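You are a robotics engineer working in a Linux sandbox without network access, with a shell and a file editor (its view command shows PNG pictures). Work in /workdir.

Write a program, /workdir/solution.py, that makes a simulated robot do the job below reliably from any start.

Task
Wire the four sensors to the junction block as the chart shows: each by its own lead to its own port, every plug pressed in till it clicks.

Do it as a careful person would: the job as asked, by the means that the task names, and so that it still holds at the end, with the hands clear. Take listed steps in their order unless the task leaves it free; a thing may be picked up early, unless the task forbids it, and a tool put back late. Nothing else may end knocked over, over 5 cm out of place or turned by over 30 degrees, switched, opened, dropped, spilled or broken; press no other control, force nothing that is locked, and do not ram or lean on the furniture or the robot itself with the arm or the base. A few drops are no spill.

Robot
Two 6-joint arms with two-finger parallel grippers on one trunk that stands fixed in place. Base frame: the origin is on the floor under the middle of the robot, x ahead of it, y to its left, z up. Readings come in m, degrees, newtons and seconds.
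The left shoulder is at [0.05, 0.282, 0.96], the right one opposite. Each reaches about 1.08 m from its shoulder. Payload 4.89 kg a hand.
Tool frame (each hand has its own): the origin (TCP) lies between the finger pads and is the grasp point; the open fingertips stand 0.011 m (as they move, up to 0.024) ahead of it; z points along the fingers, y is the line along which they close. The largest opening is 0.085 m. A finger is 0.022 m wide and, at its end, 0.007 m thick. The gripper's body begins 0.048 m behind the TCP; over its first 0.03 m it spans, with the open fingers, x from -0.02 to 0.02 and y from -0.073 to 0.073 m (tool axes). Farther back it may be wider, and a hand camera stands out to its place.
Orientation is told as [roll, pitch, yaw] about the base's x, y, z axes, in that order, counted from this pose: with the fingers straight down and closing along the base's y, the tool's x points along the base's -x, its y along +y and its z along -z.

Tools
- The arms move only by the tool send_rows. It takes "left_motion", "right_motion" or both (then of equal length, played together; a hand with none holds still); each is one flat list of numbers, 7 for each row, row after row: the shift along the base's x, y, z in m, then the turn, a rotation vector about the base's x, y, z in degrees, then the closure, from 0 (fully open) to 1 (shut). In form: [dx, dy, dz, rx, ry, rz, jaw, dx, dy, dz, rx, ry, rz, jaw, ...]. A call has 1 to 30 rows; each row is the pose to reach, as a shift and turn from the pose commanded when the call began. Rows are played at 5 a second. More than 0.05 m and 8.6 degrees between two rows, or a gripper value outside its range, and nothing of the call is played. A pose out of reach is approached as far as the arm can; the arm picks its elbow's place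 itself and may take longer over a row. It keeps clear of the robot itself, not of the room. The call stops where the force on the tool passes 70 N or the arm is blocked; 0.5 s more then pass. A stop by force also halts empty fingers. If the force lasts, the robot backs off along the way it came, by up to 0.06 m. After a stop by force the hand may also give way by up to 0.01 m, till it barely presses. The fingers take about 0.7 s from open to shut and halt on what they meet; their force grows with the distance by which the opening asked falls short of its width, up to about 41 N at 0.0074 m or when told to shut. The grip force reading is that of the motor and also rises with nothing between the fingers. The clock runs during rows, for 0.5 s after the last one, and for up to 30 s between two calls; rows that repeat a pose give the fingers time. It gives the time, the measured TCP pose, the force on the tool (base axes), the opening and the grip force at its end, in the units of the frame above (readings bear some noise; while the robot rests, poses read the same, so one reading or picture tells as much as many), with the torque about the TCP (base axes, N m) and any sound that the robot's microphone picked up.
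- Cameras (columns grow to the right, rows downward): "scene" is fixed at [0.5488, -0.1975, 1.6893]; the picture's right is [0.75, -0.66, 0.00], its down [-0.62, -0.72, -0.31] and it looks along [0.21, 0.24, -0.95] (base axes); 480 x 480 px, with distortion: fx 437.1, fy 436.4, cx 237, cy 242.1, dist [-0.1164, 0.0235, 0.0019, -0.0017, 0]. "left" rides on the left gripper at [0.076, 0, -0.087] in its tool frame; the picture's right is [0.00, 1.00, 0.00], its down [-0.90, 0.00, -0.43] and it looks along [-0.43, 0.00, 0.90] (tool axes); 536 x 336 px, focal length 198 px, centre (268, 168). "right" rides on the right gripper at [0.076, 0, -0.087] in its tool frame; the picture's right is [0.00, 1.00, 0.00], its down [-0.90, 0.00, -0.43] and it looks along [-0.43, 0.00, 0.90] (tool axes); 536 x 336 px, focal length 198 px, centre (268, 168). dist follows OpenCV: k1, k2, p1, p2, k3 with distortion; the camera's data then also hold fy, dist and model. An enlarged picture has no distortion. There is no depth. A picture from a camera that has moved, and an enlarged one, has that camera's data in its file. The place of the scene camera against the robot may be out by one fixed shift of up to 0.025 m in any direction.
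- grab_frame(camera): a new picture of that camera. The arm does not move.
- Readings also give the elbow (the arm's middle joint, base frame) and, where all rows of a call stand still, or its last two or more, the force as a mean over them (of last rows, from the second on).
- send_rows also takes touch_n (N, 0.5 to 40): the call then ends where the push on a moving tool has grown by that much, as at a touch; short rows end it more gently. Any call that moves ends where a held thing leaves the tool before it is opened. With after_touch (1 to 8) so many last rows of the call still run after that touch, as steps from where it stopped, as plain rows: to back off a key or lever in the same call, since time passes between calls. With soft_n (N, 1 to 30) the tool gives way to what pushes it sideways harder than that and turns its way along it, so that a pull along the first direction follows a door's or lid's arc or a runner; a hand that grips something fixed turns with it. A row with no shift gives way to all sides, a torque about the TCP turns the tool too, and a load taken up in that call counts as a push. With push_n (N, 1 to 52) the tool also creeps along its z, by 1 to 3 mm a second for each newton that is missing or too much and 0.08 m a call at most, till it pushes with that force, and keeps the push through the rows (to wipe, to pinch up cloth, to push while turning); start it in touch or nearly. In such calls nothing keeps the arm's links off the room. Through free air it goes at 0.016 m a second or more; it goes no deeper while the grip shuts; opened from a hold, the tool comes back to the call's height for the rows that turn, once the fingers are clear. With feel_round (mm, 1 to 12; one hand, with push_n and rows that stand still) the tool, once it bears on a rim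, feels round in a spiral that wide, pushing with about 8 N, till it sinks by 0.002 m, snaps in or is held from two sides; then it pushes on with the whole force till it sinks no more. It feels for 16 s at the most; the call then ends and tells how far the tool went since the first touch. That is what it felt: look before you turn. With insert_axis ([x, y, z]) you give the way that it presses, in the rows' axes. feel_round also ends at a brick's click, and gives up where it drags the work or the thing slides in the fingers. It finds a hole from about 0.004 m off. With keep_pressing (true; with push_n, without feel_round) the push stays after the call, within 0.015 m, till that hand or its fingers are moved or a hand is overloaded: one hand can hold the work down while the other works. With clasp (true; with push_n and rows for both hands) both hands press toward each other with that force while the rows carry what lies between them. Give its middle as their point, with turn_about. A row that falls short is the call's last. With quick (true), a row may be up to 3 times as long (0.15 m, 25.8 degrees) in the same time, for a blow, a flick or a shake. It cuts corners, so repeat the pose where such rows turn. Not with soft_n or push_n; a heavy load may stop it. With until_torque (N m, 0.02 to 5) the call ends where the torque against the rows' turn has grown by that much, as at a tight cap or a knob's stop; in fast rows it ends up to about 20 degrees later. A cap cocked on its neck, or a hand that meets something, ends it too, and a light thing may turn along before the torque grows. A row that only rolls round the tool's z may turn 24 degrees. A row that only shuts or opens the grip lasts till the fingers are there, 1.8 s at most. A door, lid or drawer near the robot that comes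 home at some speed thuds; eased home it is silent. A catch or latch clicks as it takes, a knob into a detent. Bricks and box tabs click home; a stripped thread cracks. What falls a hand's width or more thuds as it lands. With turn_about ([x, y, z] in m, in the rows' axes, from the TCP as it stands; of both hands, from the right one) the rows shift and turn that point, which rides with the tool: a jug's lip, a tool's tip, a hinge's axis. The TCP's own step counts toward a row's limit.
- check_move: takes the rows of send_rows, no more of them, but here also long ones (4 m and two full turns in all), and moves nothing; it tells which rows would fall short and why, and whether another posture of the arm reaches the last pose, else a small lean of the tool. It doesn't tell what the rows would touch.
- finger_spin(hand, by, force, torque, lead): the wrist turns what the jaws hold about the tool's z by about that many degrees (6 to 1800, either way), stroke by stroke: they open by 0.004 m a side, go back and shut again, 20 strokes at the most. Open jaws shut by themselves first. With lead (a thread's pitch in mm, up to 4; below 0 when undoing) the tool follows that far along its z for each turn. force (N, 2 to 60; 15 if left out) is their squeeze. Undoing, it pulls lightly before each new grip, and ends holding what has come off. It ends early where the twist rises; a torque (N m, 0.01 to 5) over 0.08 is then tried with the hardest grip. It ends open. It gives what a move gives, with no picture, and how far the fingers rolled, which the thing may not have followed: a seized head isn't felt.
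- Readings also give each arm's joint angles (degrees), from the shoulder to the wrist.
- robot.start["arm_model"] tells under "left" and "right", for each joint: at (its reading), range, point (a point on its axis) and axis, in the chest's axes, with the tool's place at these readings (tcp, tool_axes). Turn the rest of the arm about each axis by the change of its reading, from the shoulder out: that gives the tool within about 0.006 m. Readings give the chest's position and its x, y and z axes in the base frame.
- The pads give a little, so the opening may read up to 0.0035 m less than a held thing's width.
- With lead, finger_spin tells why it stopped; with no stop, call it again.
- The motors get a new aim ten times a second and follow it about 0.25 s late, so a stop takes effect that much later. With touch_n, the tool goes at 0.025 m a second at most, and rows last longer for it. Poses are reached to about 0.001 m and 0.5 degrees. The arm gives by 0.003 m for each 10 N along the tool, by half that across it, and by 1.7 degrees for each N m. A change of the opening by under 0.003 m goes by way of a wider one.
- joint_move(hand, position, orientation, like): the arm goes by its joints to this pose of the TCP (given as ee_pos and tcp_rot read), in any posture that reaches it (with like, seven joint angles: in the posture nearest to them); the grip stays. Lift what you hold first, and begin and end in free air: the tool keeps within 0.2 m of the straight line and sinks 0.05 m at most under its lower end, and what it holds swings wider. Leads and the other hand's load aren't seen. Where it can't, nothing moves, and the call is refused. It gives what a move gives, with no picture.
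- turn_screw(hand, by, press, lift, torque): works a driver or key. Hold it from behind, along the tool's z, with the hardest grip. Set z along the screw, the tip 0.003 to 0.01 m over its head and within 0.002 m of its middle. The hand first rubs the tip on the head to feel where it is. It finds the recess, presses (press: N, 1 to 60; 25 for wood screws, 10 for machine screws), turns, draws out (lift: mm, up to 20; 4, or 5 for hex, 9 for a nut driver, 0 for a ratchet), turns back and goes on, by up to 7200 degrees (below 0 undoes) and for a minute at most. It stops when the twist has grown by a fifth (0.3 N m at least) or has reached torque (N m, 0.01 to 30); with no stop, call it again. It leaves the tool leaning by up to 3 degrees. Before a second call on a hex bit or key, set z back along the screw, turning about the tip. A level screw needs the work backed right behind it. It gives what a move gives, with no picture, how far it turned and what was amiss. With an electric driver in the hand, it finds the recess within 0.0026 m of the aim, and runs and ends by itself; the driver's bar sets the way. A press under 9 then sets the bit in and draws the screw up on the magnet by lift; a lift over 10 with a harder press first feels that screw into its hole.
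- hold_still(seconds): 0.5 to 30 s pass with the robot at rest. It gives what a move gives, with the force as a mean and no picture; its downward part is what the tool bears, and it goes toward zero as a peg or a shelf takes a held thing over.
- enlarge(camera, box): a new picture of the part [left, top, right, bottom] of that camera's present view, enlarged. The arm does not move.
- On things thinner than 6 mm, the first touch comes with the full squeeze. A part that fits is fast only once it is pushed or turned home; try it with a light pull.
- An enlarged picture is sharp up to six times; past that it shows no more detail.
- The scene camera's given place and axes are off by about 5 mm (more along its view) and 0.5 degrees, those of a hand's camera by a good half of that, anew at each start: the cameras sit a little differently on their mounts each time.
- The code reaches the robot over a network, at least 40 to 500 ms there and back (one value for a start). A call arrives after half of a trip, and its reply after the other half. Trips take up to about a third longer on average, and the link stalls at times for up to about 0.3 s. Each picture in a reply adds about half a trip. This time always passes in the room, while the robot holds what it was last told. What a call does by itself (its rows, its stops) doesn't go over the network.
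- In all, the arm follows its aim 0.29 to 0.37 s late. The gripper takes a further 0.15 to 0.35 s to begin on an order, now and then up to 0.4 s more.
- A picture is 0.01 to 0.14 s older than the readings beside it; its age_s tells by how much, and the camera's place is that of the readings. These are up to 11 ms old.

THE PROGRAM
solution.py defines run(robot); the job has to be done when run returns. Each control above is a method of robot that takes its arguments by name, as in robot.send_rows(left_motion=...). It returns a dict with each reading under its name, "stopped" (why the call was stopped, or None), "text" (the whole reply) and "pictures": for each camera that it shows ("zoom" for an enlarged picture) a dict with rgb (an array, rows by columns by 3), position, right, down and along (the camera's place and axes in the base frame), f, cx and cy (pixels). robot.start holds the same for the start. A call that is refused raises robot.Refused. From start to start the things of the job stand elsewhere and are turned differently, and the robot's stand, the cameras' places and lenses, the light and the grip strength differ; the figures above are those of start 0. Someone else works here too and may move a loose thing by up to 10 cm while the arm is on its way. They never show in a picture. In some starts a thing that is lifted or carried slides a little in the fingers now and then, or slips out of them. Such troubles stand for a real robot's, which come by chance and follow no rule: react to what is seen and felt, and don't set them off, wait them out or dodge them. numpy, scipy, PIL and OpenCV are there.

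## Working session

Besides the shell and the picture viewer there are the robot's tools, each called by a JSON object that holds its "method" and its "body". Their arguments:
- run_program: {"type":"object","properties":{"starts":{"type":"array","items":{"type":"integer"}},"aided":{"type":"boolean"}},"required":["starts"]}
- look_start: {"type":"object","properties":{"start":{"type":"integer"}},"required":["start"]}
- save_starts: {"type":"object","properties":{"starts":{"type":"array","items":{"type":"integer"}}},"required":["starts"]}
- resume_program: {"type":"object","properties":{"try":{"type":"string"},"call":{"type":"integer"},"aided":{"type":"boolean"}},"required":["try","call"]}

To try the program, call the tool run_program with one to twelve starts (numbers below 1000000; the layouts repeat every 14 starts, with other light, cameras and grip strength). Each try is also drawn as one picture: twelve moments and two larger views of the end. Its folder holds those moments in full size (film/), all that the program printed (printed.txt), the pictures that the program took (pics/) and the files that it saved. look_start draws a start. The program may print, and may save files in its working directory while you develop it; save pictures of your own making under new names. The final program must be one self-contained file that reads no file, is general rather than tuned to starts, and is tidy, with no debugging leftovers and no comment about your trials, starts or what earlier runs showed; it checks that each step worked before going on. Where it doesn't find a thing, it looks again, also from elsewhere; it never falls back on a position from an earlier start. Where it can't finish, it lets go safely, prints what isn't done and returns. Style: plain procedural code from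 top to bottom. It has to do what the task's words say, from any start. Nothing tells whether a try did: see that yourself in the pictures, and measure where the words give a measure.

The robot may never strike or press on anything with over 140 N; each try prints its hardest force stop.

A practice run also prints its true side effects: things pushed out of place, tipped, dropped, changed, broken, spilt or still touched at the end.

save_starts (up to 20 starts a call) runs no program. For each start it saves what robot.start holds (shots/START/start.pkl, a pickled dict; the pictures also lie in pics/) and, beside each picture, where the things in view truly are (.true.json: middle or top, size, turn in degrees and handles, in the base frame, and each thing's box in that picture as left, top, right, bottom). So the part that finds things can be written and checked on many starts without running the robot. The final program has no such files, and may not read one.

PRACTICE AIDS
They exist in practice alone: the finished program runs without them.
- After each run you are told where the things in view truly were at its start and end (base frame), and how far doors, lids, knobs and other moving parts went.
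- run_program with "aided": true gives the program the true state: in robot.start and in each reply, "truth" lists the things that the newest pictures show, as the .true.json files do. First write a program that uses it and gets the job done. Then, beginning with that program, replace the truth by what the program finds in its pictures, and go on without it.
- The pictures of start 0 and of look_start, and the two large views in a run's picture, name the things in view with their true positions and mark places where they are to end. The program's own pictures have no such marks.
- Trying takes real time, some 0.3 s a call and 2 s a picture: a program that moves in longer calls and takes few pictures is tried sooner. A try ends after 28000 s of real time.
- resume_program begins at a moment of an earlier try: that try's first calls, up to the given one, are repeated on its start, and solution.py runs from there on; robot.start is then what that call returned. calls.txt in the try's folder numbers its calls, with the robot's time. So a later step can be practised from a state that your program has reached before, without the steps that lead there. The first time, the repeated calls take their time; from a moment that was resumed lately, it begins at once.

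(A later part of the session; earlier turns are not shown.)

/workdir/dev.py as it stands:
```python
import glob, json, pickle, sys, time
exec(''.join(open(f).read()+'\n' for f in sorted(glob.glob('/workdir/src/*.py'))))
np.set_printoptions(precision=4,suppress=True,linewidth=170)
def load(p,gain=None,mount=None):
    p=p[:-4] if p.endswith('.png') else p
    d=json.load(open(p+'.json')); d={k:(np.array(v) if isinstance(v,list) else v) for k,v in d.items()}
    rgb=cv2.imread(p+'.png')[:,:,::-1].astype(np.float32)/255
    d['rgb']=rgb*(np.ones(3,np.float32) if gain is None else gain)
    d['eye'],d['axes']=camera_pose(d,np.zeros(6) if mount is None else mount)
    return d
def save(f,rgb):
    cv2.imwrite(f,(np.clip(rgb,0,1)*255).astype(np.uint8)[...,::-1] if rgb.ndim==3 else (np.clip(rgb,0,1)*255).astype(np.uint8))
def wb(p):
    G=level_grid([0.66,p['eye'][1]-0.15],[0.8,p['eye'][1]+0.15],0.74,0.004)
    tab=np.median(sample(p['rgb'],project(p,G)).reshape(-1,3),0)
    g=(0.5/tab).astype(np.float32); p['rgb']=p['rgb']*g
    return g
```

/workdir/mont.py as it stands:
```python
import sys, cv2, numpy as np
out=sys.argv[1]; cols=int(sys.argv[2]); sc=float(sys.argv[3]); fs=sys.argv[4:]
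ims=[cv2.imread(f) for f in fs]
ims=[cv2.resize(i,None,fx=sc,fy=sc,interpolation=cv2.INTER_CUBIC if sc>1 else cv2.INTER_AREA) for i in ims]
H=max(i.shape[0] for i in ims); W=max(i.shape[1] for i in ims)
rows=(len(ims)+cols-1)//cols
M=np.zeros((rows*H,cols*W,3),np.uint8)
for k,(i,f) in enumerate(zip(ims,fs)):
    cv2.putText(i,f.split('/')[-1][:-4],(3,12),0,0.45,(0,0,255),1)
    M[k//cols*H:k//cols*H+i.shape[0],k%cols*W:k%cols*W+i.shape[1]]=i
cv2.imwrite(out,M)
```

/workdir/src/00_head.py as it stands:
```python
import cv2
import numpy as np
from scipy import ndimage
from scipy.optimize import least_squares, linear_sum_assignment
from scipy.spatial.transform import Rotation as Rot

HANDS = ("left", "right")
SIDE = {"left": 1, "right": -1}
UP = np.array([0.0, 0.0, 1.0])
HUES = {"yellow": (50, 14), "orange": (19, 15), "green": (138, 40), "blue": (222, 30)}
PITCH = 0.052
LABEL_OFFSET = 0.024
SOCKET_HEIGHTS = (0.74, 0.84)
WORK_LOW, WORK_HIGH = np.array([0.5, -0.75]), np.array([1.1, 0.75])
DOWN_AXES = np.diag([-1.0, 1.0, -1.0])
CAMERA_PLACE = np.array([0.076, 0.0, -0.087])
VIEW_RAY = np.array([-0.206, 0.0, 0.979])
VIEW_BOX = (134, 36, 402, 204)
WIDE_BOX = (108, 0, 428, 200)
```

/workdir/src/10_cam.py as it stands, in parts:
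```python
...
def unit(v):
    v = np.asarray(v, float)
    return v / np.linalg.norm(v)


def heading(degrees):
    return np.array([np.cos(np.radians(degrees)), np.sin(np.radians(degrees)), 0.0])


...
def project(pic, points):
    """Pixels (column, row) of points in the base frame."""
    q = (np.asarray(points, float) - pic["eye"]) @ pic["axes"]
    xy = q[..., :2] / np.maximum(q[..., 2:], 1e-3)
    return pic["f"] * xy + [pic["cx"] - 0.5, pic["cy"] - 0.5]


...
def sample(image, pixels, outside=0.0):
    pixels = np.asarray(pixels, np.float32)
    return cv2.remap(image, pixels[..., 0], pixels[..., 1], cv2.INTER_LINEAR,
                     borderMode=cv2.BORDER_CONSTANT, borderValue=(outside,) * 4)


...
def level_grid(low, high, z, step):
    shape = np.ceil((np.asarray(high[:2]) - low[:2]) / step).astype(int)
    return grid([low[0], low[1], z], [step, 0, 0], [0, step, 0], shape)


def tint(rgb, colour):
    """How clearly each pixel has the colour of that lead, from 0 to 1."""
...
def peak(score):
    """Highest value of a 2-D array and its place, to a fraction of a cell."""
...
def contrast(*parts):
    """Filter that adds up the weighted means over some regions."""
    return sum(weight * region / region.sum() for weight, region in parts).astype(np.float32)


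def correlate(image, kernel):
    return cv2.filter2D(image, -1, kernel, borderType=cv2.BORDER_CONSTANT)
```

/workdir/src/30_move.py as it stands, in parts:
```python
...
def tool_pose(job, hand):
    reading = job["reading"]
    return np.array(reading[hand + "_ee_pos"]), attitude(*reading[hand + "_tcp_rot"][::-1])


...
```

View /workdir/v/m.png

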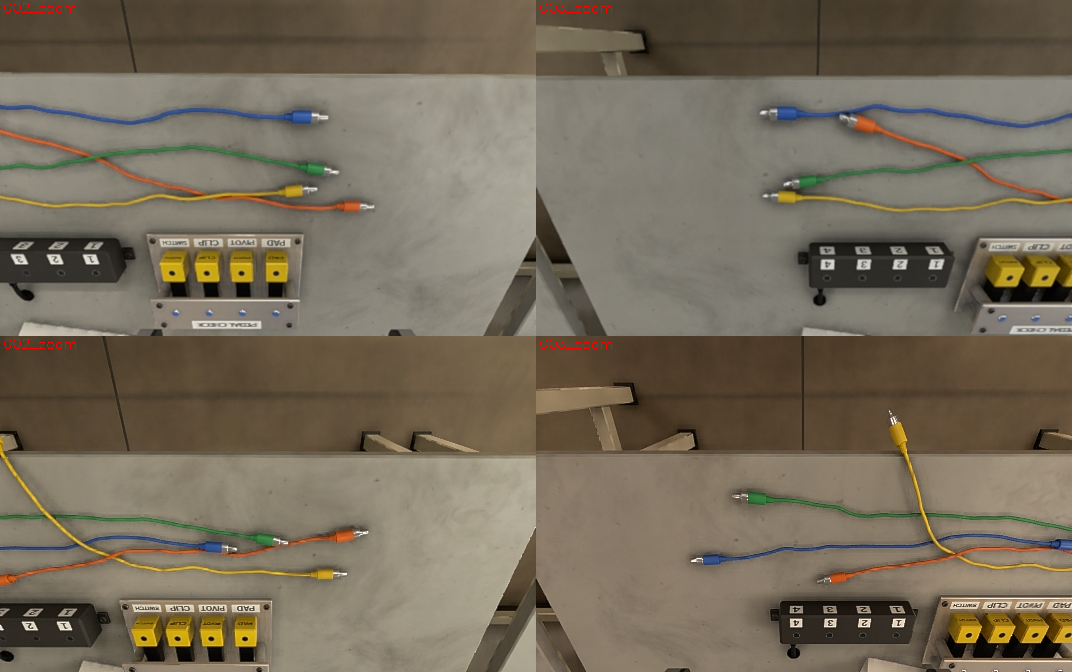

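```bash
cd /workdir && python3 - <<'E'
import json,numpy as np
for s in range(14):
    th={}
    for c in ('scene','left','right'):
        for t in json.load(open(f'shots/{s}/pics/000_{c}.true.json'))['things']:
            th[(t['name'],tuple(t['centre']))]=t
    out=[]
    for col in ('yellow','blue','orange','green'):
        ps=sorted([t for (n,_),t in th.items() if n==col+' plug'],key=lambda t:-t['centre'][1])
        out.append(col[0]+':'+' '.join('(%.2f,%.2f,%d)'%(t['centre'][0],t['centre'][1],round((t['centre'][2]-0.747)*1000)) for t in ps))
    others=[(n,c) for (n,c) in th if 'plug' not in n and 'lead' not in n]
    print(s,' '.join(out),others if s==0 else '')
E
cat runs/009_start0/printed.txt | head -20; ls runs/009_start0 runs/009_start0/pics
```

```text
0 y:(0.72,0.24,0) (0.73,-0.28,0) b:(0.63,0.25,0) (0.62,-0.27,0) o:(0.74,0.33,0) (0.63,-0.18,1) g:(0.69,0.27,0) (0.70,-0.25,0) []
1 y:(0.67,0.39,0) (0.65,-0.13,0) b:(0.63,0.19,0) (0.64,-0.33,0) o:(0.73,0.39,0) (0.75,-0.13,0) g:(0.68,0.28,0) (0.68,-0.24,0) 
2 y:(0.78,0.21,0) (0.78,-0.30,0) b:(0.66,0.16,0) (0.68,-0.36,0) o:(0.81,0.31,0) (0.81,-0.21,0) g:(0.74,0.28,0) (0.74,-0.24,0) 
3 y:(0.85,0.35,0) (0.76,-0.16,1) b:(0.67,0.24,0) (0.68,-0.28,0) o:(0.80,0.23,0) (0.80,-0.28,0) g:(0.73,0.30,0) (0.72,-0.22,0) 
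4 y:(0.73,0.17,0) (0.71,-0.35,0) b:(0.74,0.32,0) (0.62,-0.18,0) o:(0.76,0.21,0) (0.74,-0.30,0) g:(0.68,0.10,1) (0.78,-0.40,0) 
5 y:(0.79,0.29,0) (0.61,-0.14,-18) b:(0.75,0.13,0) (0.78,-0.39,0) o:(0.73,0.31,0) (0.81,-0.20,0) g:(0.74,0.20,0) (0.69,-0.32,0) 
6 y:(0.71,0.30,1) (0.72,-0.22,0) b:(0.61,0.33,0) (0.61,-0.19,0) o:(0.69,0.39,0) (0.75,-0.13,0) g:(0.68,0.32,0) (0.68,-0.20,0) 
7 y:(0.72,0.38,0) (0.75,-0.14,0) b:(0.68,0.21,0) (0.74,-0.31,0) o:(0.84,0.42,0) (0.81,-0.10,0) g:(0.76,0.26,0) (0.72,-0.24,0) 
8 y:(0.73,0.26,0) (0.79,-0.26,0) b:(0.68,0.15,0) (0.68,-0.37,0) o:(0.79,0.12,1) (0.80,-0.40,0) g:(0.83,0.23,0) (0.74,-0.28,1) 
9 y:(0.72,0.02,0) (0.81,-0.50,0) b:(0.61,0.05,0) (0.63,-0.47,0) o:(0.77,0.14,0) (0.75,-0.39,0) g:(0.67,0.15,0) (0.69,-0.37,0) 
10 y:(0.82,0.23,0) (0.72,-0.28,0) b:(0.64,-0.01,0) (0.72,-0.52,0) o:(0.74,0.06,0) (0.77,-0.45,0) g:(0.62,0.17,0) (0.67,-0.35,0) 
11 y:(0.71,0.13,0) (0.71,-0.34,0) b:(0.73,0.24,0) (0.70,-0.28,0) o:(0.75,0.16,0) (0.75,-0.36,0) g:(0.67,0.19,0) (0.65,-0.33,0) 
12 y:(0.77,0.21,0) (0.78,-0.31,0) b:(0.69,0.20,0) (0.67,-0.32,0) o:(0.80,0.31,0) (0.81,-0.21,0) g:(0.73,0.23,0) (0.72,-0.29,0) 
13 y:(0.76,0.28,0) (0.77,-0.23,0) b:(0.68,0.37,0) (0.69,-0.15,0) o:(0.81,0.32,0) (0.83,-0.20,0) g:(0.74,0.21,0) (0.83,-0.30,0) 
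sensors 16 0.09860721074637979 {'middle': array([0.835 , 0.134 , 0.7881]), 'yaw': np.float64(0.2711236739254113)} [-0.0043  0.0009 -0.0067 -0.0002  0.0071 -0.0037]
block 16 0.07466267100292612 {'middle': array([ 0.8358, -0.136 ,  0.7891]), 'yaw': np.float64(-0.1506759732393575)} [ 0.0017 -0.0024  0.0008  0.0008 -0.0042  0.0027]
(array([ 0.6013, -0.1215,  0.9505]), array([[-0.0017, -1.    , -0.0018],
       [-1.    ,  0.0018, -0.0035],
       [ 0.0035,  0.0017, -1.    ]]))
(array([ 0.5985, -0.1206,  0.9491]), array([[-1.    ,  0.0017, -0.0035],
       [ 0.0017,  1.    ,  0.    ],
       [ 0.0035,  0.    , -1.    ]]))
runs/009_start0:
calls.txt
film
film.png
job.pkl
pics
printed.txt
solution.py

runs/009_start0/pics:
000_left.json
000_left.png
000_right.json
000_right.png
000_scene.json
000_scene.png
002_zoom.json
002_zoom.png
003_zoom.json
003_zoom.png
007_zoom.json
007_zoom.png
010_zoom.json
010_zoom.png
012_zoom.json
012_zoom.png
015_zoom.json
015_zoom.png
019_zoom.json
019_zoom.png
021_zoom.json
021_zoom.png
024_zoom.json
024_zoom.png
026_zoom.json
026_zoom.png
030_left.json
030_left.png
033_left.json
033_left.png
```

```bash
cd /workdir && python3 - <<'E'
exec(open('dev.py').read())
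ims=[]
for s in range(12):
    ps=[load(f'runs/008_start{s}/pics/00{k}_zoom') for k in (2,3)]
    for p in ps: wb(p)
    G=level_grid([0.55,-0.56],[0.93,0.46],0.744,0.0019)
    a,b=[sample(p['rgb'],project(p,G)) for p in ps]
    t=np.where((G[...,1:2]>0),a,b)[::-1,::-1].copy()
    cv2.putText(t,str(s),(3,14),0,0.5,(1,0,0),1)
    ims.append(t)
M=np.vstack([np.hstack(ims[i:i+3]) for i in range(0,12,3)])
save('v/m.png',M); print(M.shape)
E
```

```text
(800, 1611, 3)
```

View /workdir/v/m.png

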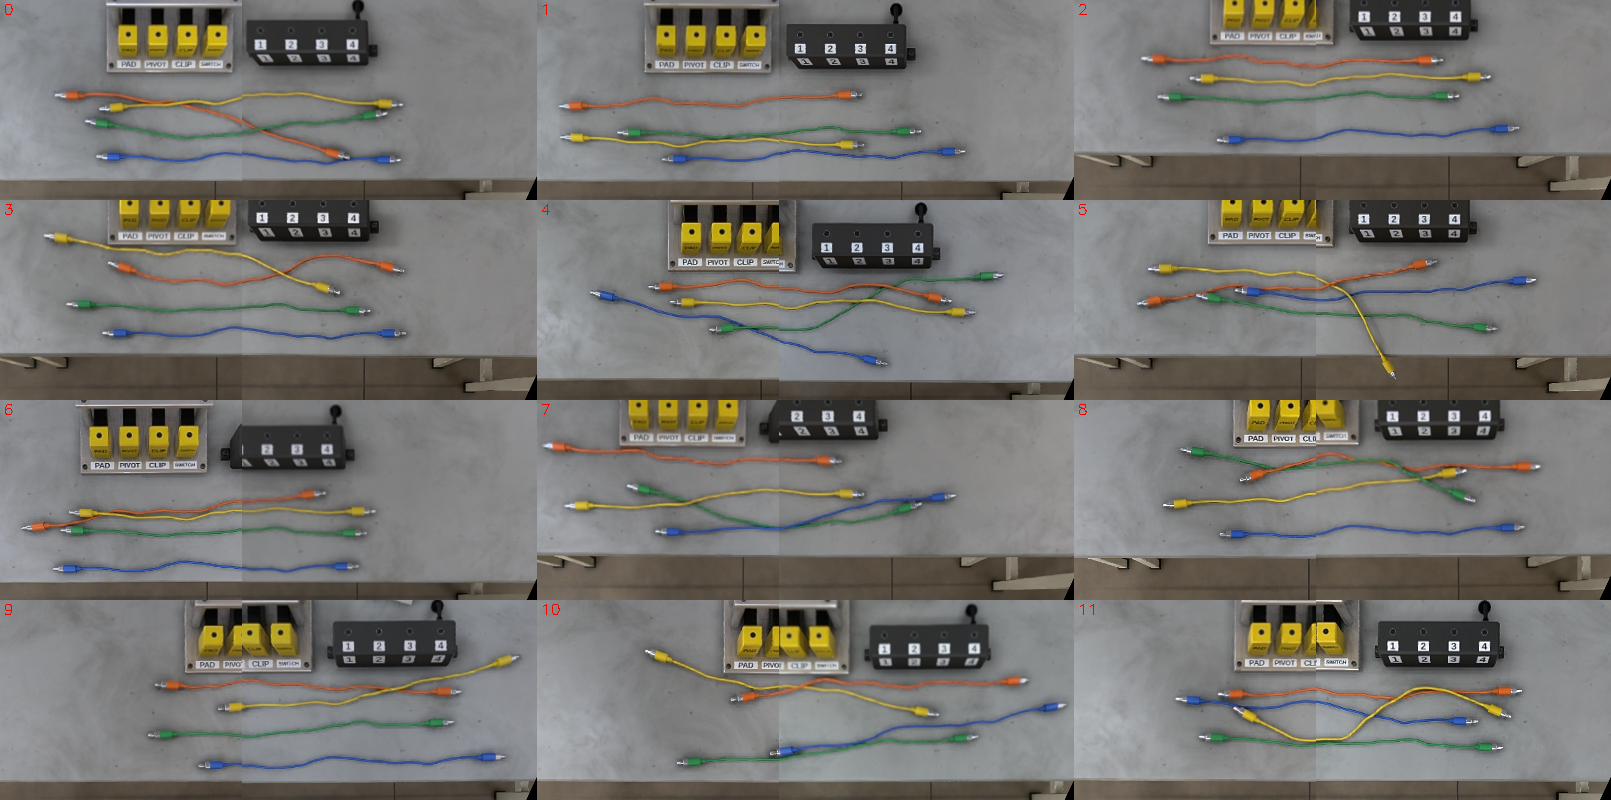

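```bash
cd /workdir && ls runs | tr '\n' ' '; for r in runs/00[5-7]*; do echo $r; ls $r/pics/*zoom.png | xargs -n1 basename | tr '\n' ' '; echo; done; python3 - <<'E'
import pickle
s=pickle.load(open('shots/0/start.pkl','rb'))
for h in ('left','right'):
    m=s['arm_model'][h]
    print(h,[ (j['at'],j['range']) for j in m['joints']] if 'joints' in m else m)
E
```

```text
002_start0 003_start0 004_start0 005_start0 006_start0 007_start0 008_start0 008_start1 008_start10 008_start11 008_start2 008_start3 008_start4 008_start5 008_start6 008_start7 008_start8 008_start9 009_start0 009_start13 009_start8 runs/005_start0
035_zoom.png 038_zoom.png 041_zoom.png 047_zoom.png 
runs/006_start0
053_zoom.png 055_zoom.png 063_zoom.png 
runs/007_start0
092_zoom.png 094_zoom.png 101_zoom.png 120_zoom.png 122_zoom.png 129_zoom.png 147_zoom.png 150_zoom.png 156_zoom.png 174_zoom.png 176_zoom.png 183_zoom.png 201_zoom.png 203_zoom.png 210_zoom.png 227_zoom.png 229_zoom.png 236_zoom.png 
left {'at': [4.14, 15.43, 0.0, 86.45, 101.88, 90.0, 4.12], 'range': [[-170.0, 170.0], [-95.0, 112.0], [0.0, 0.0], [2.0, 164.0], [-66.0, 273.0], [-170.0, 170.0], [-175.0, 175.0]], 'point': [[0.06, 0.42, 0.0], [0.05, 0.2824, 0.0], [0.05, 0.2824, 0.0], [0.1723, 0.4049, 0.4097], [0.5549, 0.3772, 0.329], [0.5457, 0.2505, 0.329], [0.6455, 0.2433, 0.229]], 'axis': [[0.0, 0.0, -1.0], [0.0722, 0.9974, 0.0], [0.0, 0.0, 0.0], [0.0722, 0.9974, 0.0], [-0.0722, -0.9974, 0.0], [0.9974, -0.0722, 0.0001], [-0.0001, 0.0001, 1.0]], 'slides': [False, False, False, False, False, False, False], 'tcp': [0.6455, 0.2432, 0.0869], 'tool_axes': [[-1.0, 0.0004, -0.0001], [0.0004, 1.0, -0.0001], [0.0001, -0.0001, -1.0]]}
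right {'at': [14.63, 5.8, 0.0, 94.15, 99.99, 89.97, 14.67], 'range': [[-170.0, 170.0], [-95.0, 112.0], [0.0, 0.0], [2.0, 164.0], [-66.0, 273.0], [-170.0, 170.0], [-175.0, 175.0]], 'point': [[0.06, -0.42, 0.0], [0.0251, -0.2865, 0.0], [0.0251, -0.2865, 0.0], [0.0998, -0.4024, 0.4228], [0.4734, -0.3048, 0.3551], [0.4413, -0.182, 0.3551], [0.5381, -0.1566, 0.2552]], 'axis': [[0.0, 0.0, 1.0], [-0.2526, 0.9676, 0.0], [0.0, 0.0, 0.0], [-0.2526, 0.9676, 0.0], [0.2526, -0.9676, 0.0], [-0.9676, -0.2526, -0.0008], [0.0006, 0.0008, -1.0]], 'slides': [False, False, False, False, False, False, False], 'tcp': [0.5382, -0.1565, 0.1132], 'tool_axes': [[-1.0, 0.0007, -0.0006], [0.0007, 1.0, 0.0008], [0.0006, 0.0008, -1.0]]}
```

```bash
cd /workdir && python3 mont.py v/m.png 3 1.0 runs/007_start0/pics/{092,094,101,147,150,156}_zoom.png
```

```text
(no output)
```

View /workdir/v/m.png

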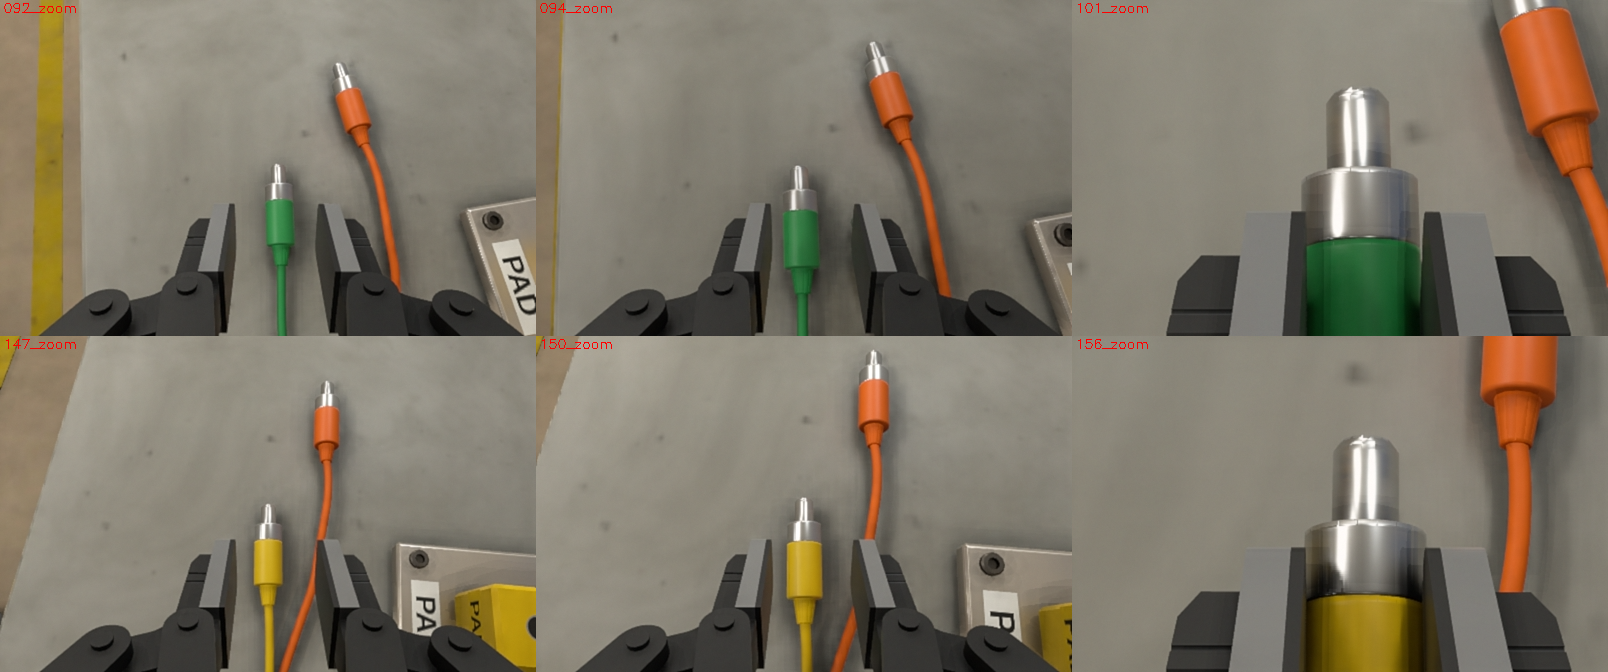

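```bash
cd /workdir && python3 - <<'E'
exec(open('dev.py').read())
for s in range(0,14,2):
    st=pickle.load(open(f'shots/{s}/start.pkl','rb'))
    job={'reading':st}
    for h in ('left',):
        p,R=tool_pose(job,h); c=st['pictures'][h]
        print(s,h,c['rgb'].shape,c['f'],c['cx'],c['cy'],R.T@(np.array(c['position'])-p),R.T@np.array(c['along']), st['chest position'] if 'chest position' in st else '')
print(st.keys())
E
sed -n 1,12p runs/009_start0/calls.txt | cut -c1-200; cat base.py | head -60
```

```text
0 left (336, 536, 3) 197.6 268.0 168.0 [ 0.0765 -0.0002 -0.0867] [-0.4303 -0.0009  0.9027] [0.0001, 0.0001, 0.9599]
2 left (336, 536, 3) 197.6 268.0 168.0 [ 0.0767 -0.0005 -0.0865] [-0.4315 -0.0002  0.9021] [-0.0, -0.0, 0.96]
4 left (336, 536, 3) 197.6 268.0 168.0 [ 0.0767  0.0007 -0.0869] [-0.4304  0.0005  0.9026] [-0.0, -0.0, 0.9599]
6 left (336, 536, 3) 197.6 268.0 168.0 [ 0.0759 -0.0004 -0.0867] [-0.4301 -0.0018  0.9028] [-0.0001, 0.0, 0.9601]
8 left (336, 536, 3) 197.6 268.0 168.0 [ 0.0764  0.0005 -0.0867] [-0.4312 -0.0014  0.9023] [0.0, -0.0, 0.9599]
10 left (336, 536, 3) 197.6 268.0 168.0 [ 0.0766  0.0008 -0.0865] [-0.4308 -0.0008  0.9024] [0.0, 0.0, 0.9601]
12 left (336, 536, 3) 197.6 268.0 168.0 [ 0.0759 -0.0004 -0.087 ] [-0.4325 -0.0001  0.9016] [0.0, -0.0002, 0.9601]
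dict_keys(['stopped', 'text', 't', 'left_ee_pos', 'left_tcp_rot', 'left_wrist_force', 'left_ft_torque', 'left_finger_gap', 'left_gripper_force', 'left_joint angles', 'left_elbow', 'right_ee_pos', 'right_tcp_rot', 'right_wrist_force', 'right_ft_torque', 'right_finger_gap', 'right_gripper_force', 'right_joint angles', 'right_elbow', 'chest position', 'chest axes', 'pictures', 'arm_model'])
1 1.9 s send_rows
2 2.2 s enlarge
3 4.5 s enlarge
4 8.7 s send_rows
5 11.5 s send_rows
6 11.8 s enlarge
7 14.4 s send_rows
8 14.8 s enlarge
9 17.6 s send_rows
10 18.0 s enlarge
11 20.7 s send_rows
12 21.1 s enlarge
import numpy as np, pickle, cv2
from scipy.spatial.transform import Rotation as Rot
np.set_printoptions(precision=4,suppress=True,linewidth=160)
R0=np.diag([-1.,1,-1])
S={}
def note(r):
    if 'left_ee_pos' in r: S['r']=r
    return r
def pose(h):
    r=S['r']
    return np.array(r[h+'_ee_pos']),Rot.from_euler('xyz',r[h+'_tcp_rot'],degrees=True).as_matrix()@R0
def brief(h,r,tag=''):
    extra=[l[:70] for l in r['text'].split('\n') if not any(l.startswith(k) for k in('t:','left_','right_','chest','left joints','right joints'))]
    if tag: print(tag,h[0],'t',r['t'],'p',r[h+'_ee_pos'],'rot',r[h+'_tcp_rot'],'F',r[h+'_wrist_force'],'gap',r[h+'_finger_gap'],'g',r[h+'_gripper_force'],'q',r[h+'_joint angles'],extra,{k:v for k,v in r.items() if 'sound' in k})
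def jawfor(w): return float(np.clip(1-w/0.085,0,1))
def go(robot,h,p,R=None,jaw=None,step=0.04,hold=1,tag='',**kw):
    p0,Rn=pose(h)
    if R is None: R=Rn
    if jaw is None: jaw=S.get(h+'jaw',0.)
    S[h+'jaw']=jaw
    d=np.array(p)-p0; rv=Rot.from_matrix(R@Rn.T).as_rotvec(degrees=True)
    n=int(max(np.linalg.norm(d)/step,np.linalg.norm(rv)/8))+1
    rows=[]
    for i in list(range(1,n+1))+[n]*hold:
        rows+=list(d*i/n)+list(rv*i/n)+[jaw]
    r=note(robot.send_rows(**{h+'_motion':[float(x) for x in rows]},**kw))
    brief(h,r,tag)
    return r
def rel(robot,h,d,n=1,jaw=None,hold=0,tag='',**kw):
    if jaw is None: jaw=S.get(h+'jaw',0.)
    S[h+'jaw']=jaw
    rows=[]
    for i in list(range(1,n+1))+[n]*hold:
        rows+=list(np.array(d)*i/n)+[0,0,0,jaw]
    r=note(robot.send_rows(**{h+'_motion':[float(x) for x in rows]},**kw))
    brief(h,r,tag)
    return r
def frame(a,n,tilt=45):
    a=np.array(a,float);n=np.array(n,float);a/=np.linalg.norm(a);n=n-a*(a@n);n/=np.linalg.norm(n)
    s,c=np.sin(np.radians(tilt)),np.cos(np.radians(tilt))
    z=s*a-c*n; x=c*a+s*n
    return np.array([x,np.cross(z,x),z]).T
def truth(r,name):
    return [t for t in r.get('truth',[]) if t['name']==name]
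def att(yaw,pitch,roll=0):
    return Rot.from_euler('xyz',[roll,pitch,yaw],degrees=True).as_matrix()@R0
def both(robot,tg,jaw={},tag='',**kw):
    n=1; plan={}
    for h,(p,R) in tg.items():
        p0,Rn=pose(h); d=np.array(p)-p0; rv=Rot.from_matrix(R@Rn.T).as_rotvec(degrees=True)
        n=max(n,int(max(np.linalg.norm(d)/.04,np.linalg.norm(rv)/8))+1); plan[h]=(d,rv)
        S[h+'jaw']=jaw.get(h,S.get(h+'jaw',0.))
    args={h+'_motion':[float(x) for i in list(range(1,n+1))+[n] for x in list(d*i/n)+list(rv*i/n)+[S[h+'jaw']]] for h,(d,rv) in plan.items()}
    r=note(robot.send_rows(**args,**kw))
    for h in tg: brief(h,r,tag)
    return r
```

```bash
cd /workdir && cat > src/25_plug.py <<'E'
# ---------------------------------------------------------------- plugs
# A plug is {"neck", "axis"}: where its coloured body meets the metal collar, and the way its tip points.

def plug_kernel(direction):
    """Filter for a top view, a cell to the millimetre, that answers to a plug pointing that way."""
    cells = np.stack(np.mgrid[-30:31, -30:31], -1)
    s, t = cells @ heading(direction)[:2], np.abs(cells @ heading(direction + 90)[:2])
    beside = (np.abs(s) < 12) & (t > 10) & (t < 14) | (s < -15) & (s > -24) & (t > 6) & (t < 10)
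    return contrast((0.75, (np.abs(s) < 10.5) & (t < 6.5)), (0.25, (s < -12) & (s > -26) & (t < 2)),
                    (-0.6, (s > 14) & (s < 28) & (t < 5)), (-0.7, beside))


def spot_plugs(top, points):
    """Plugs in a top view of one colour, a cell to the millimetre, best match first."""
    r = np.hypot(*np.mgrid[-20:21, -20:21])
    blobs = correlate(top, contrast((1, r < 6.5), (-1, (r > 15) & (r < 20))))
    padded, directions, plugs = np.pad(top, 42), range(0, 360, 6), []
    kernels = [plug_kernel(direction) for direction in directions]
    while blobs.max() > 0.45 and len(plugs) < 8:
        i, j = np.unravel_index(np.argmax(blobs), blobs.shape)
        blobs[max(i - 18, 0):i + 19, max(j - 18, 0):j + 19] = 0
        patch = padded[i:i + 85, j:j + 85]
        matches = [peak(cv2.matchTemplate(patch, kernel, cv2.TM_CCORR)) for kernel in kernels]
        k = int(np.argmax([score for score, _ in matches]))
        axis = heading(directions[k])
        middle = points[i, j] + [*(matches[k][1] - 12) * 0.001, 0]
        plugs.append({"neck": middle + axis * BODY / 2, "axis": axis, "score": matches[k][0]})
    return sorted((plug for plug in plugs if plug["score"] > 0.55), key=lambda plug: -plug["score"])


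def outline(neck, axis, girth, eye):
    """Points on the outline of a plug's coloured body as seen from the eye, and outward directions there."""
    toward = eye - neck - axis * ((eye - neck) @ axis)
    u = unit(toward)
    w = np.cross(axis, u)
    grazing = np.degrees(np.arccos(min(RADIUS / np.linalg.norm(toward), 1)))
    rear = neck - BODY * axis
    near_rim = (eye - rear) @ axis > 0
    marks = [(-s, side * grazing, girth, 0) for side in (-1, 1) for s in np.linspace(0.003, BODY - 0.003, 6)]
    marks += [(0, turn, RADIUS, 1) for turn in np.linspace(-66, 66, 12)]
    marks += [(-BODY, side * (turn if near_rim else 180 - turn), RADIUS, -1)
              for side in (-1, 1) for turn in (46, 50, 54, 58)]
    s, turn, radius, way = np.array(marks).T
    radial = np.outer(np.cos(np.radians(turn)), u) + np.outer(np.sin(np.radians(turn)), w)
    points = neck + np.outer(s, axis) + radius[:, None] * radial
    return points, np.where(way[:, None] == 0, radial, np.outer(way, axis))


def find_edges(pic, colour_map, points, outward, reach):
    """Where the colour ends near these points: pixels, unit directions of search and strengths."""
    pixels = project(pic, points)
    metre = pic["f"] / np.linalg.norm(points.mean(0) - pic["eye"])
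    normals = project(pic, points + 0.001 * outward) - pixels
    normals /= np.linalg.norm(normals, axis=1, keepdims=True)
    tangents = normals[:, ::-1] * [1, -1]
    steps = np.arange(-int(2 * reach * metre) - 8, int(2 * reach * metre) + 9) / 2
    lines = pixels[:, None] + steps[:, None] * normals[:, None]
    profile = np.mean([sample(colour_map, lines + k * 0.0003 * metre * tangents[:, None], outside=np.nan)
                       for k in (-1, 0, 1)], 0)
    drop = np.nan_to_num(-ndimage.gaussian_filter1d(profile, 2.5, axis=1, order=1, mode="nearest")) * 7
    best = np.clip(np.argmax(drop * (1 - 0.4 * (steps / steps[-1]) ** 2), 1), 1, len(steps) - 2)
    a, b, c = (drop[np.arange(len(best)), best + k] for k in (-1, 0, 1))
    offsets = steps[best] + np.clip(0.25 * (a - c) / np.minimum(a - 2 * b + c, -1e-6), -0.5, 0.5)
    return pixels + offsets[:, None] * normals, normals, np.clip((b - 0.1) / 0.25, 0, 1)


def fit_plug(pics, colour, plug, beliefs, reaches):
    """Fit a plug to its outline in some pictures. "fit" is the share of the outline that matches.

    beliefs(neck, axis) gives further misses, in standard deviations, from what else is known.
    """
    maps = [tint(pic["rgb"], colour) for pic in pics]

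    def misses(x, edges):
        rows = []
        for pic, (pixels, normals, strengths) in zip(pics, edges):
            points, _ = outline(x[:3], unit(x[3:6]), x[6], pic["eye"])
            rows.append(strengths * np.sum((project(pic, points) - pixels) * normals, 1) / 0.5)
        priors = [(x[6] - RADIUS) / 0.0003, (np.linalg.norm(x[3:6]) - 1) / 0.01, *beliefs(x[:3], unit(x[3:6]))]
        return np.concatenate(rows + [priors])

    x = np.array([*plug["neck"], *plug["axis"], RADIUS])
    for reach in reaches:
        edges = [find_edges(pic, colour_map, *outline(x[:3], unit(x[3:6]), x[6], pic["eye"]), reach)
                 for pic, colour_map in zip(pics, maps)]
        fit = least_squares(misses, x, args=(edges,), loss="soft_l1", max_nfev=15,
                            x_scale=[0.001] * 3 + [0.05] * 3 + [0.001])
        x = fit.x
    strengths = np.concatenate([edge[2] for edge in edges])
    matching = (strengths > 0.3) & (np.abs(fit.fun[:len(strengths)]) < 4 * strengths)
    return {"neck": x[:3], "axis": unit(x[3:6]), "fit": float(matching.mean()), "girth": x[6]}
E
cat >> src/00_head.py <<'E'
RADIUS, BODY, NOSE = 0.0075, 0.0235, 0.021
E
cat > t4.py <<'E'
exec(open('dev.py').read())
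def draw(pic,pl,sc=3,half=70):
    pts,_=outline(pl['neck'],pl['axis'],pl['girth'],pic['eye']); uv=project(pic,pts); c=uv.mean(0)
    M=np.array([[sc,0,200-sc*c[0]],[0,sc,200-sc*c[1]]])
    im=cv2.warpAffine(pic['rgb'],M,(400,400),flags=cv2.INTER_CUBIC)
    for q in uv: cv2.circle(im,tuple(np.round((M@[*q,1])*16).astype(int)),24,(1,0,1),-1,shift=4)
    return im
if __name__=='__main__':
  ims=[]
  for col,ks,near in (('green',(92,94),(0.69,0.27)),('yellow',(147,150),(0.72,0.24)),('green',(120,122),(0.70,-0.25)),('orange',(201,203),(0.745,0.326))):
    pics=[load('runs/007_start0/pics/%03d_zoom'%k) for k in ks]
    for p in pics:
        px=p['rgb'][:100].reshape(-1,3); p['rgb']=p['rgb']*(0.52/np.median(px,0)).astype(np.float32)
    G=level_grid(np.array(near)-0.1,np.array(near)+0.1,0.7475,0.001)
    t=time.time()
    ps=spot_plugs(sample(tint(pics[0]['rgb'],col),project(pics[0],G)),G); print(ps, time.time()-t)
    pl=fit_plug(pics,col,ps[0],lambda n,a:[(n[2]-0.7475)/0.02,a[2]/0.5],(0.004,0.002,0.001)); print(pl,time.time()-t)
    ims+=[draw(p,pl) for p in pics]
  save('v/m.png',np.vstack([np.hstack(ims[:4]),np.hstack(ims[4:])]))
E
OMP_NUM_THREADS=1 python3 t4.py
```

```text
[{'neck': array([0.6959, 0.277 , 0.7475]), 'axis': array([0.1045, 0.9945, 0.    ]), 'score': 0.8938086628913879}] 0.3782074451446533
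{'neck': array([0.6972, 0.2781, 0.7365]), 'axis': array([0.1435, 0.9818, 0.1247]), 'fit': 1.0, 'girth': np.float64(0.007238816273199527)} 0.6080667972564697
[{'neck': array([0.7236, 0.2502, 0.7475]), 'axis': array([-0.1045,  0.9945,  0.    ]), 'score': 0.9997910857200623}] 0.3308713436126709
{'neck': array([0.7238, 0.2521, 0.7369]), 'axis': array([-0.0924,  0.9954,  0.0236]), 'fit': 1.0, 'girth': np.float64(0.007838920352112878)} 0.48642539978027344
[] 0.03999614715576172Traceback (most recent call last):
  File "/workdir/t4.py", line 17, in <module>
    pl=fit_plug(pics,col,ps[0],lambda n,a:[(n[2]-0.7475)/0.02,a[2]/0.5],(0.004,0.002,0.001)); print(pl,time.time()-t)
                         ~~^^^
IndexError: list index out of range
```

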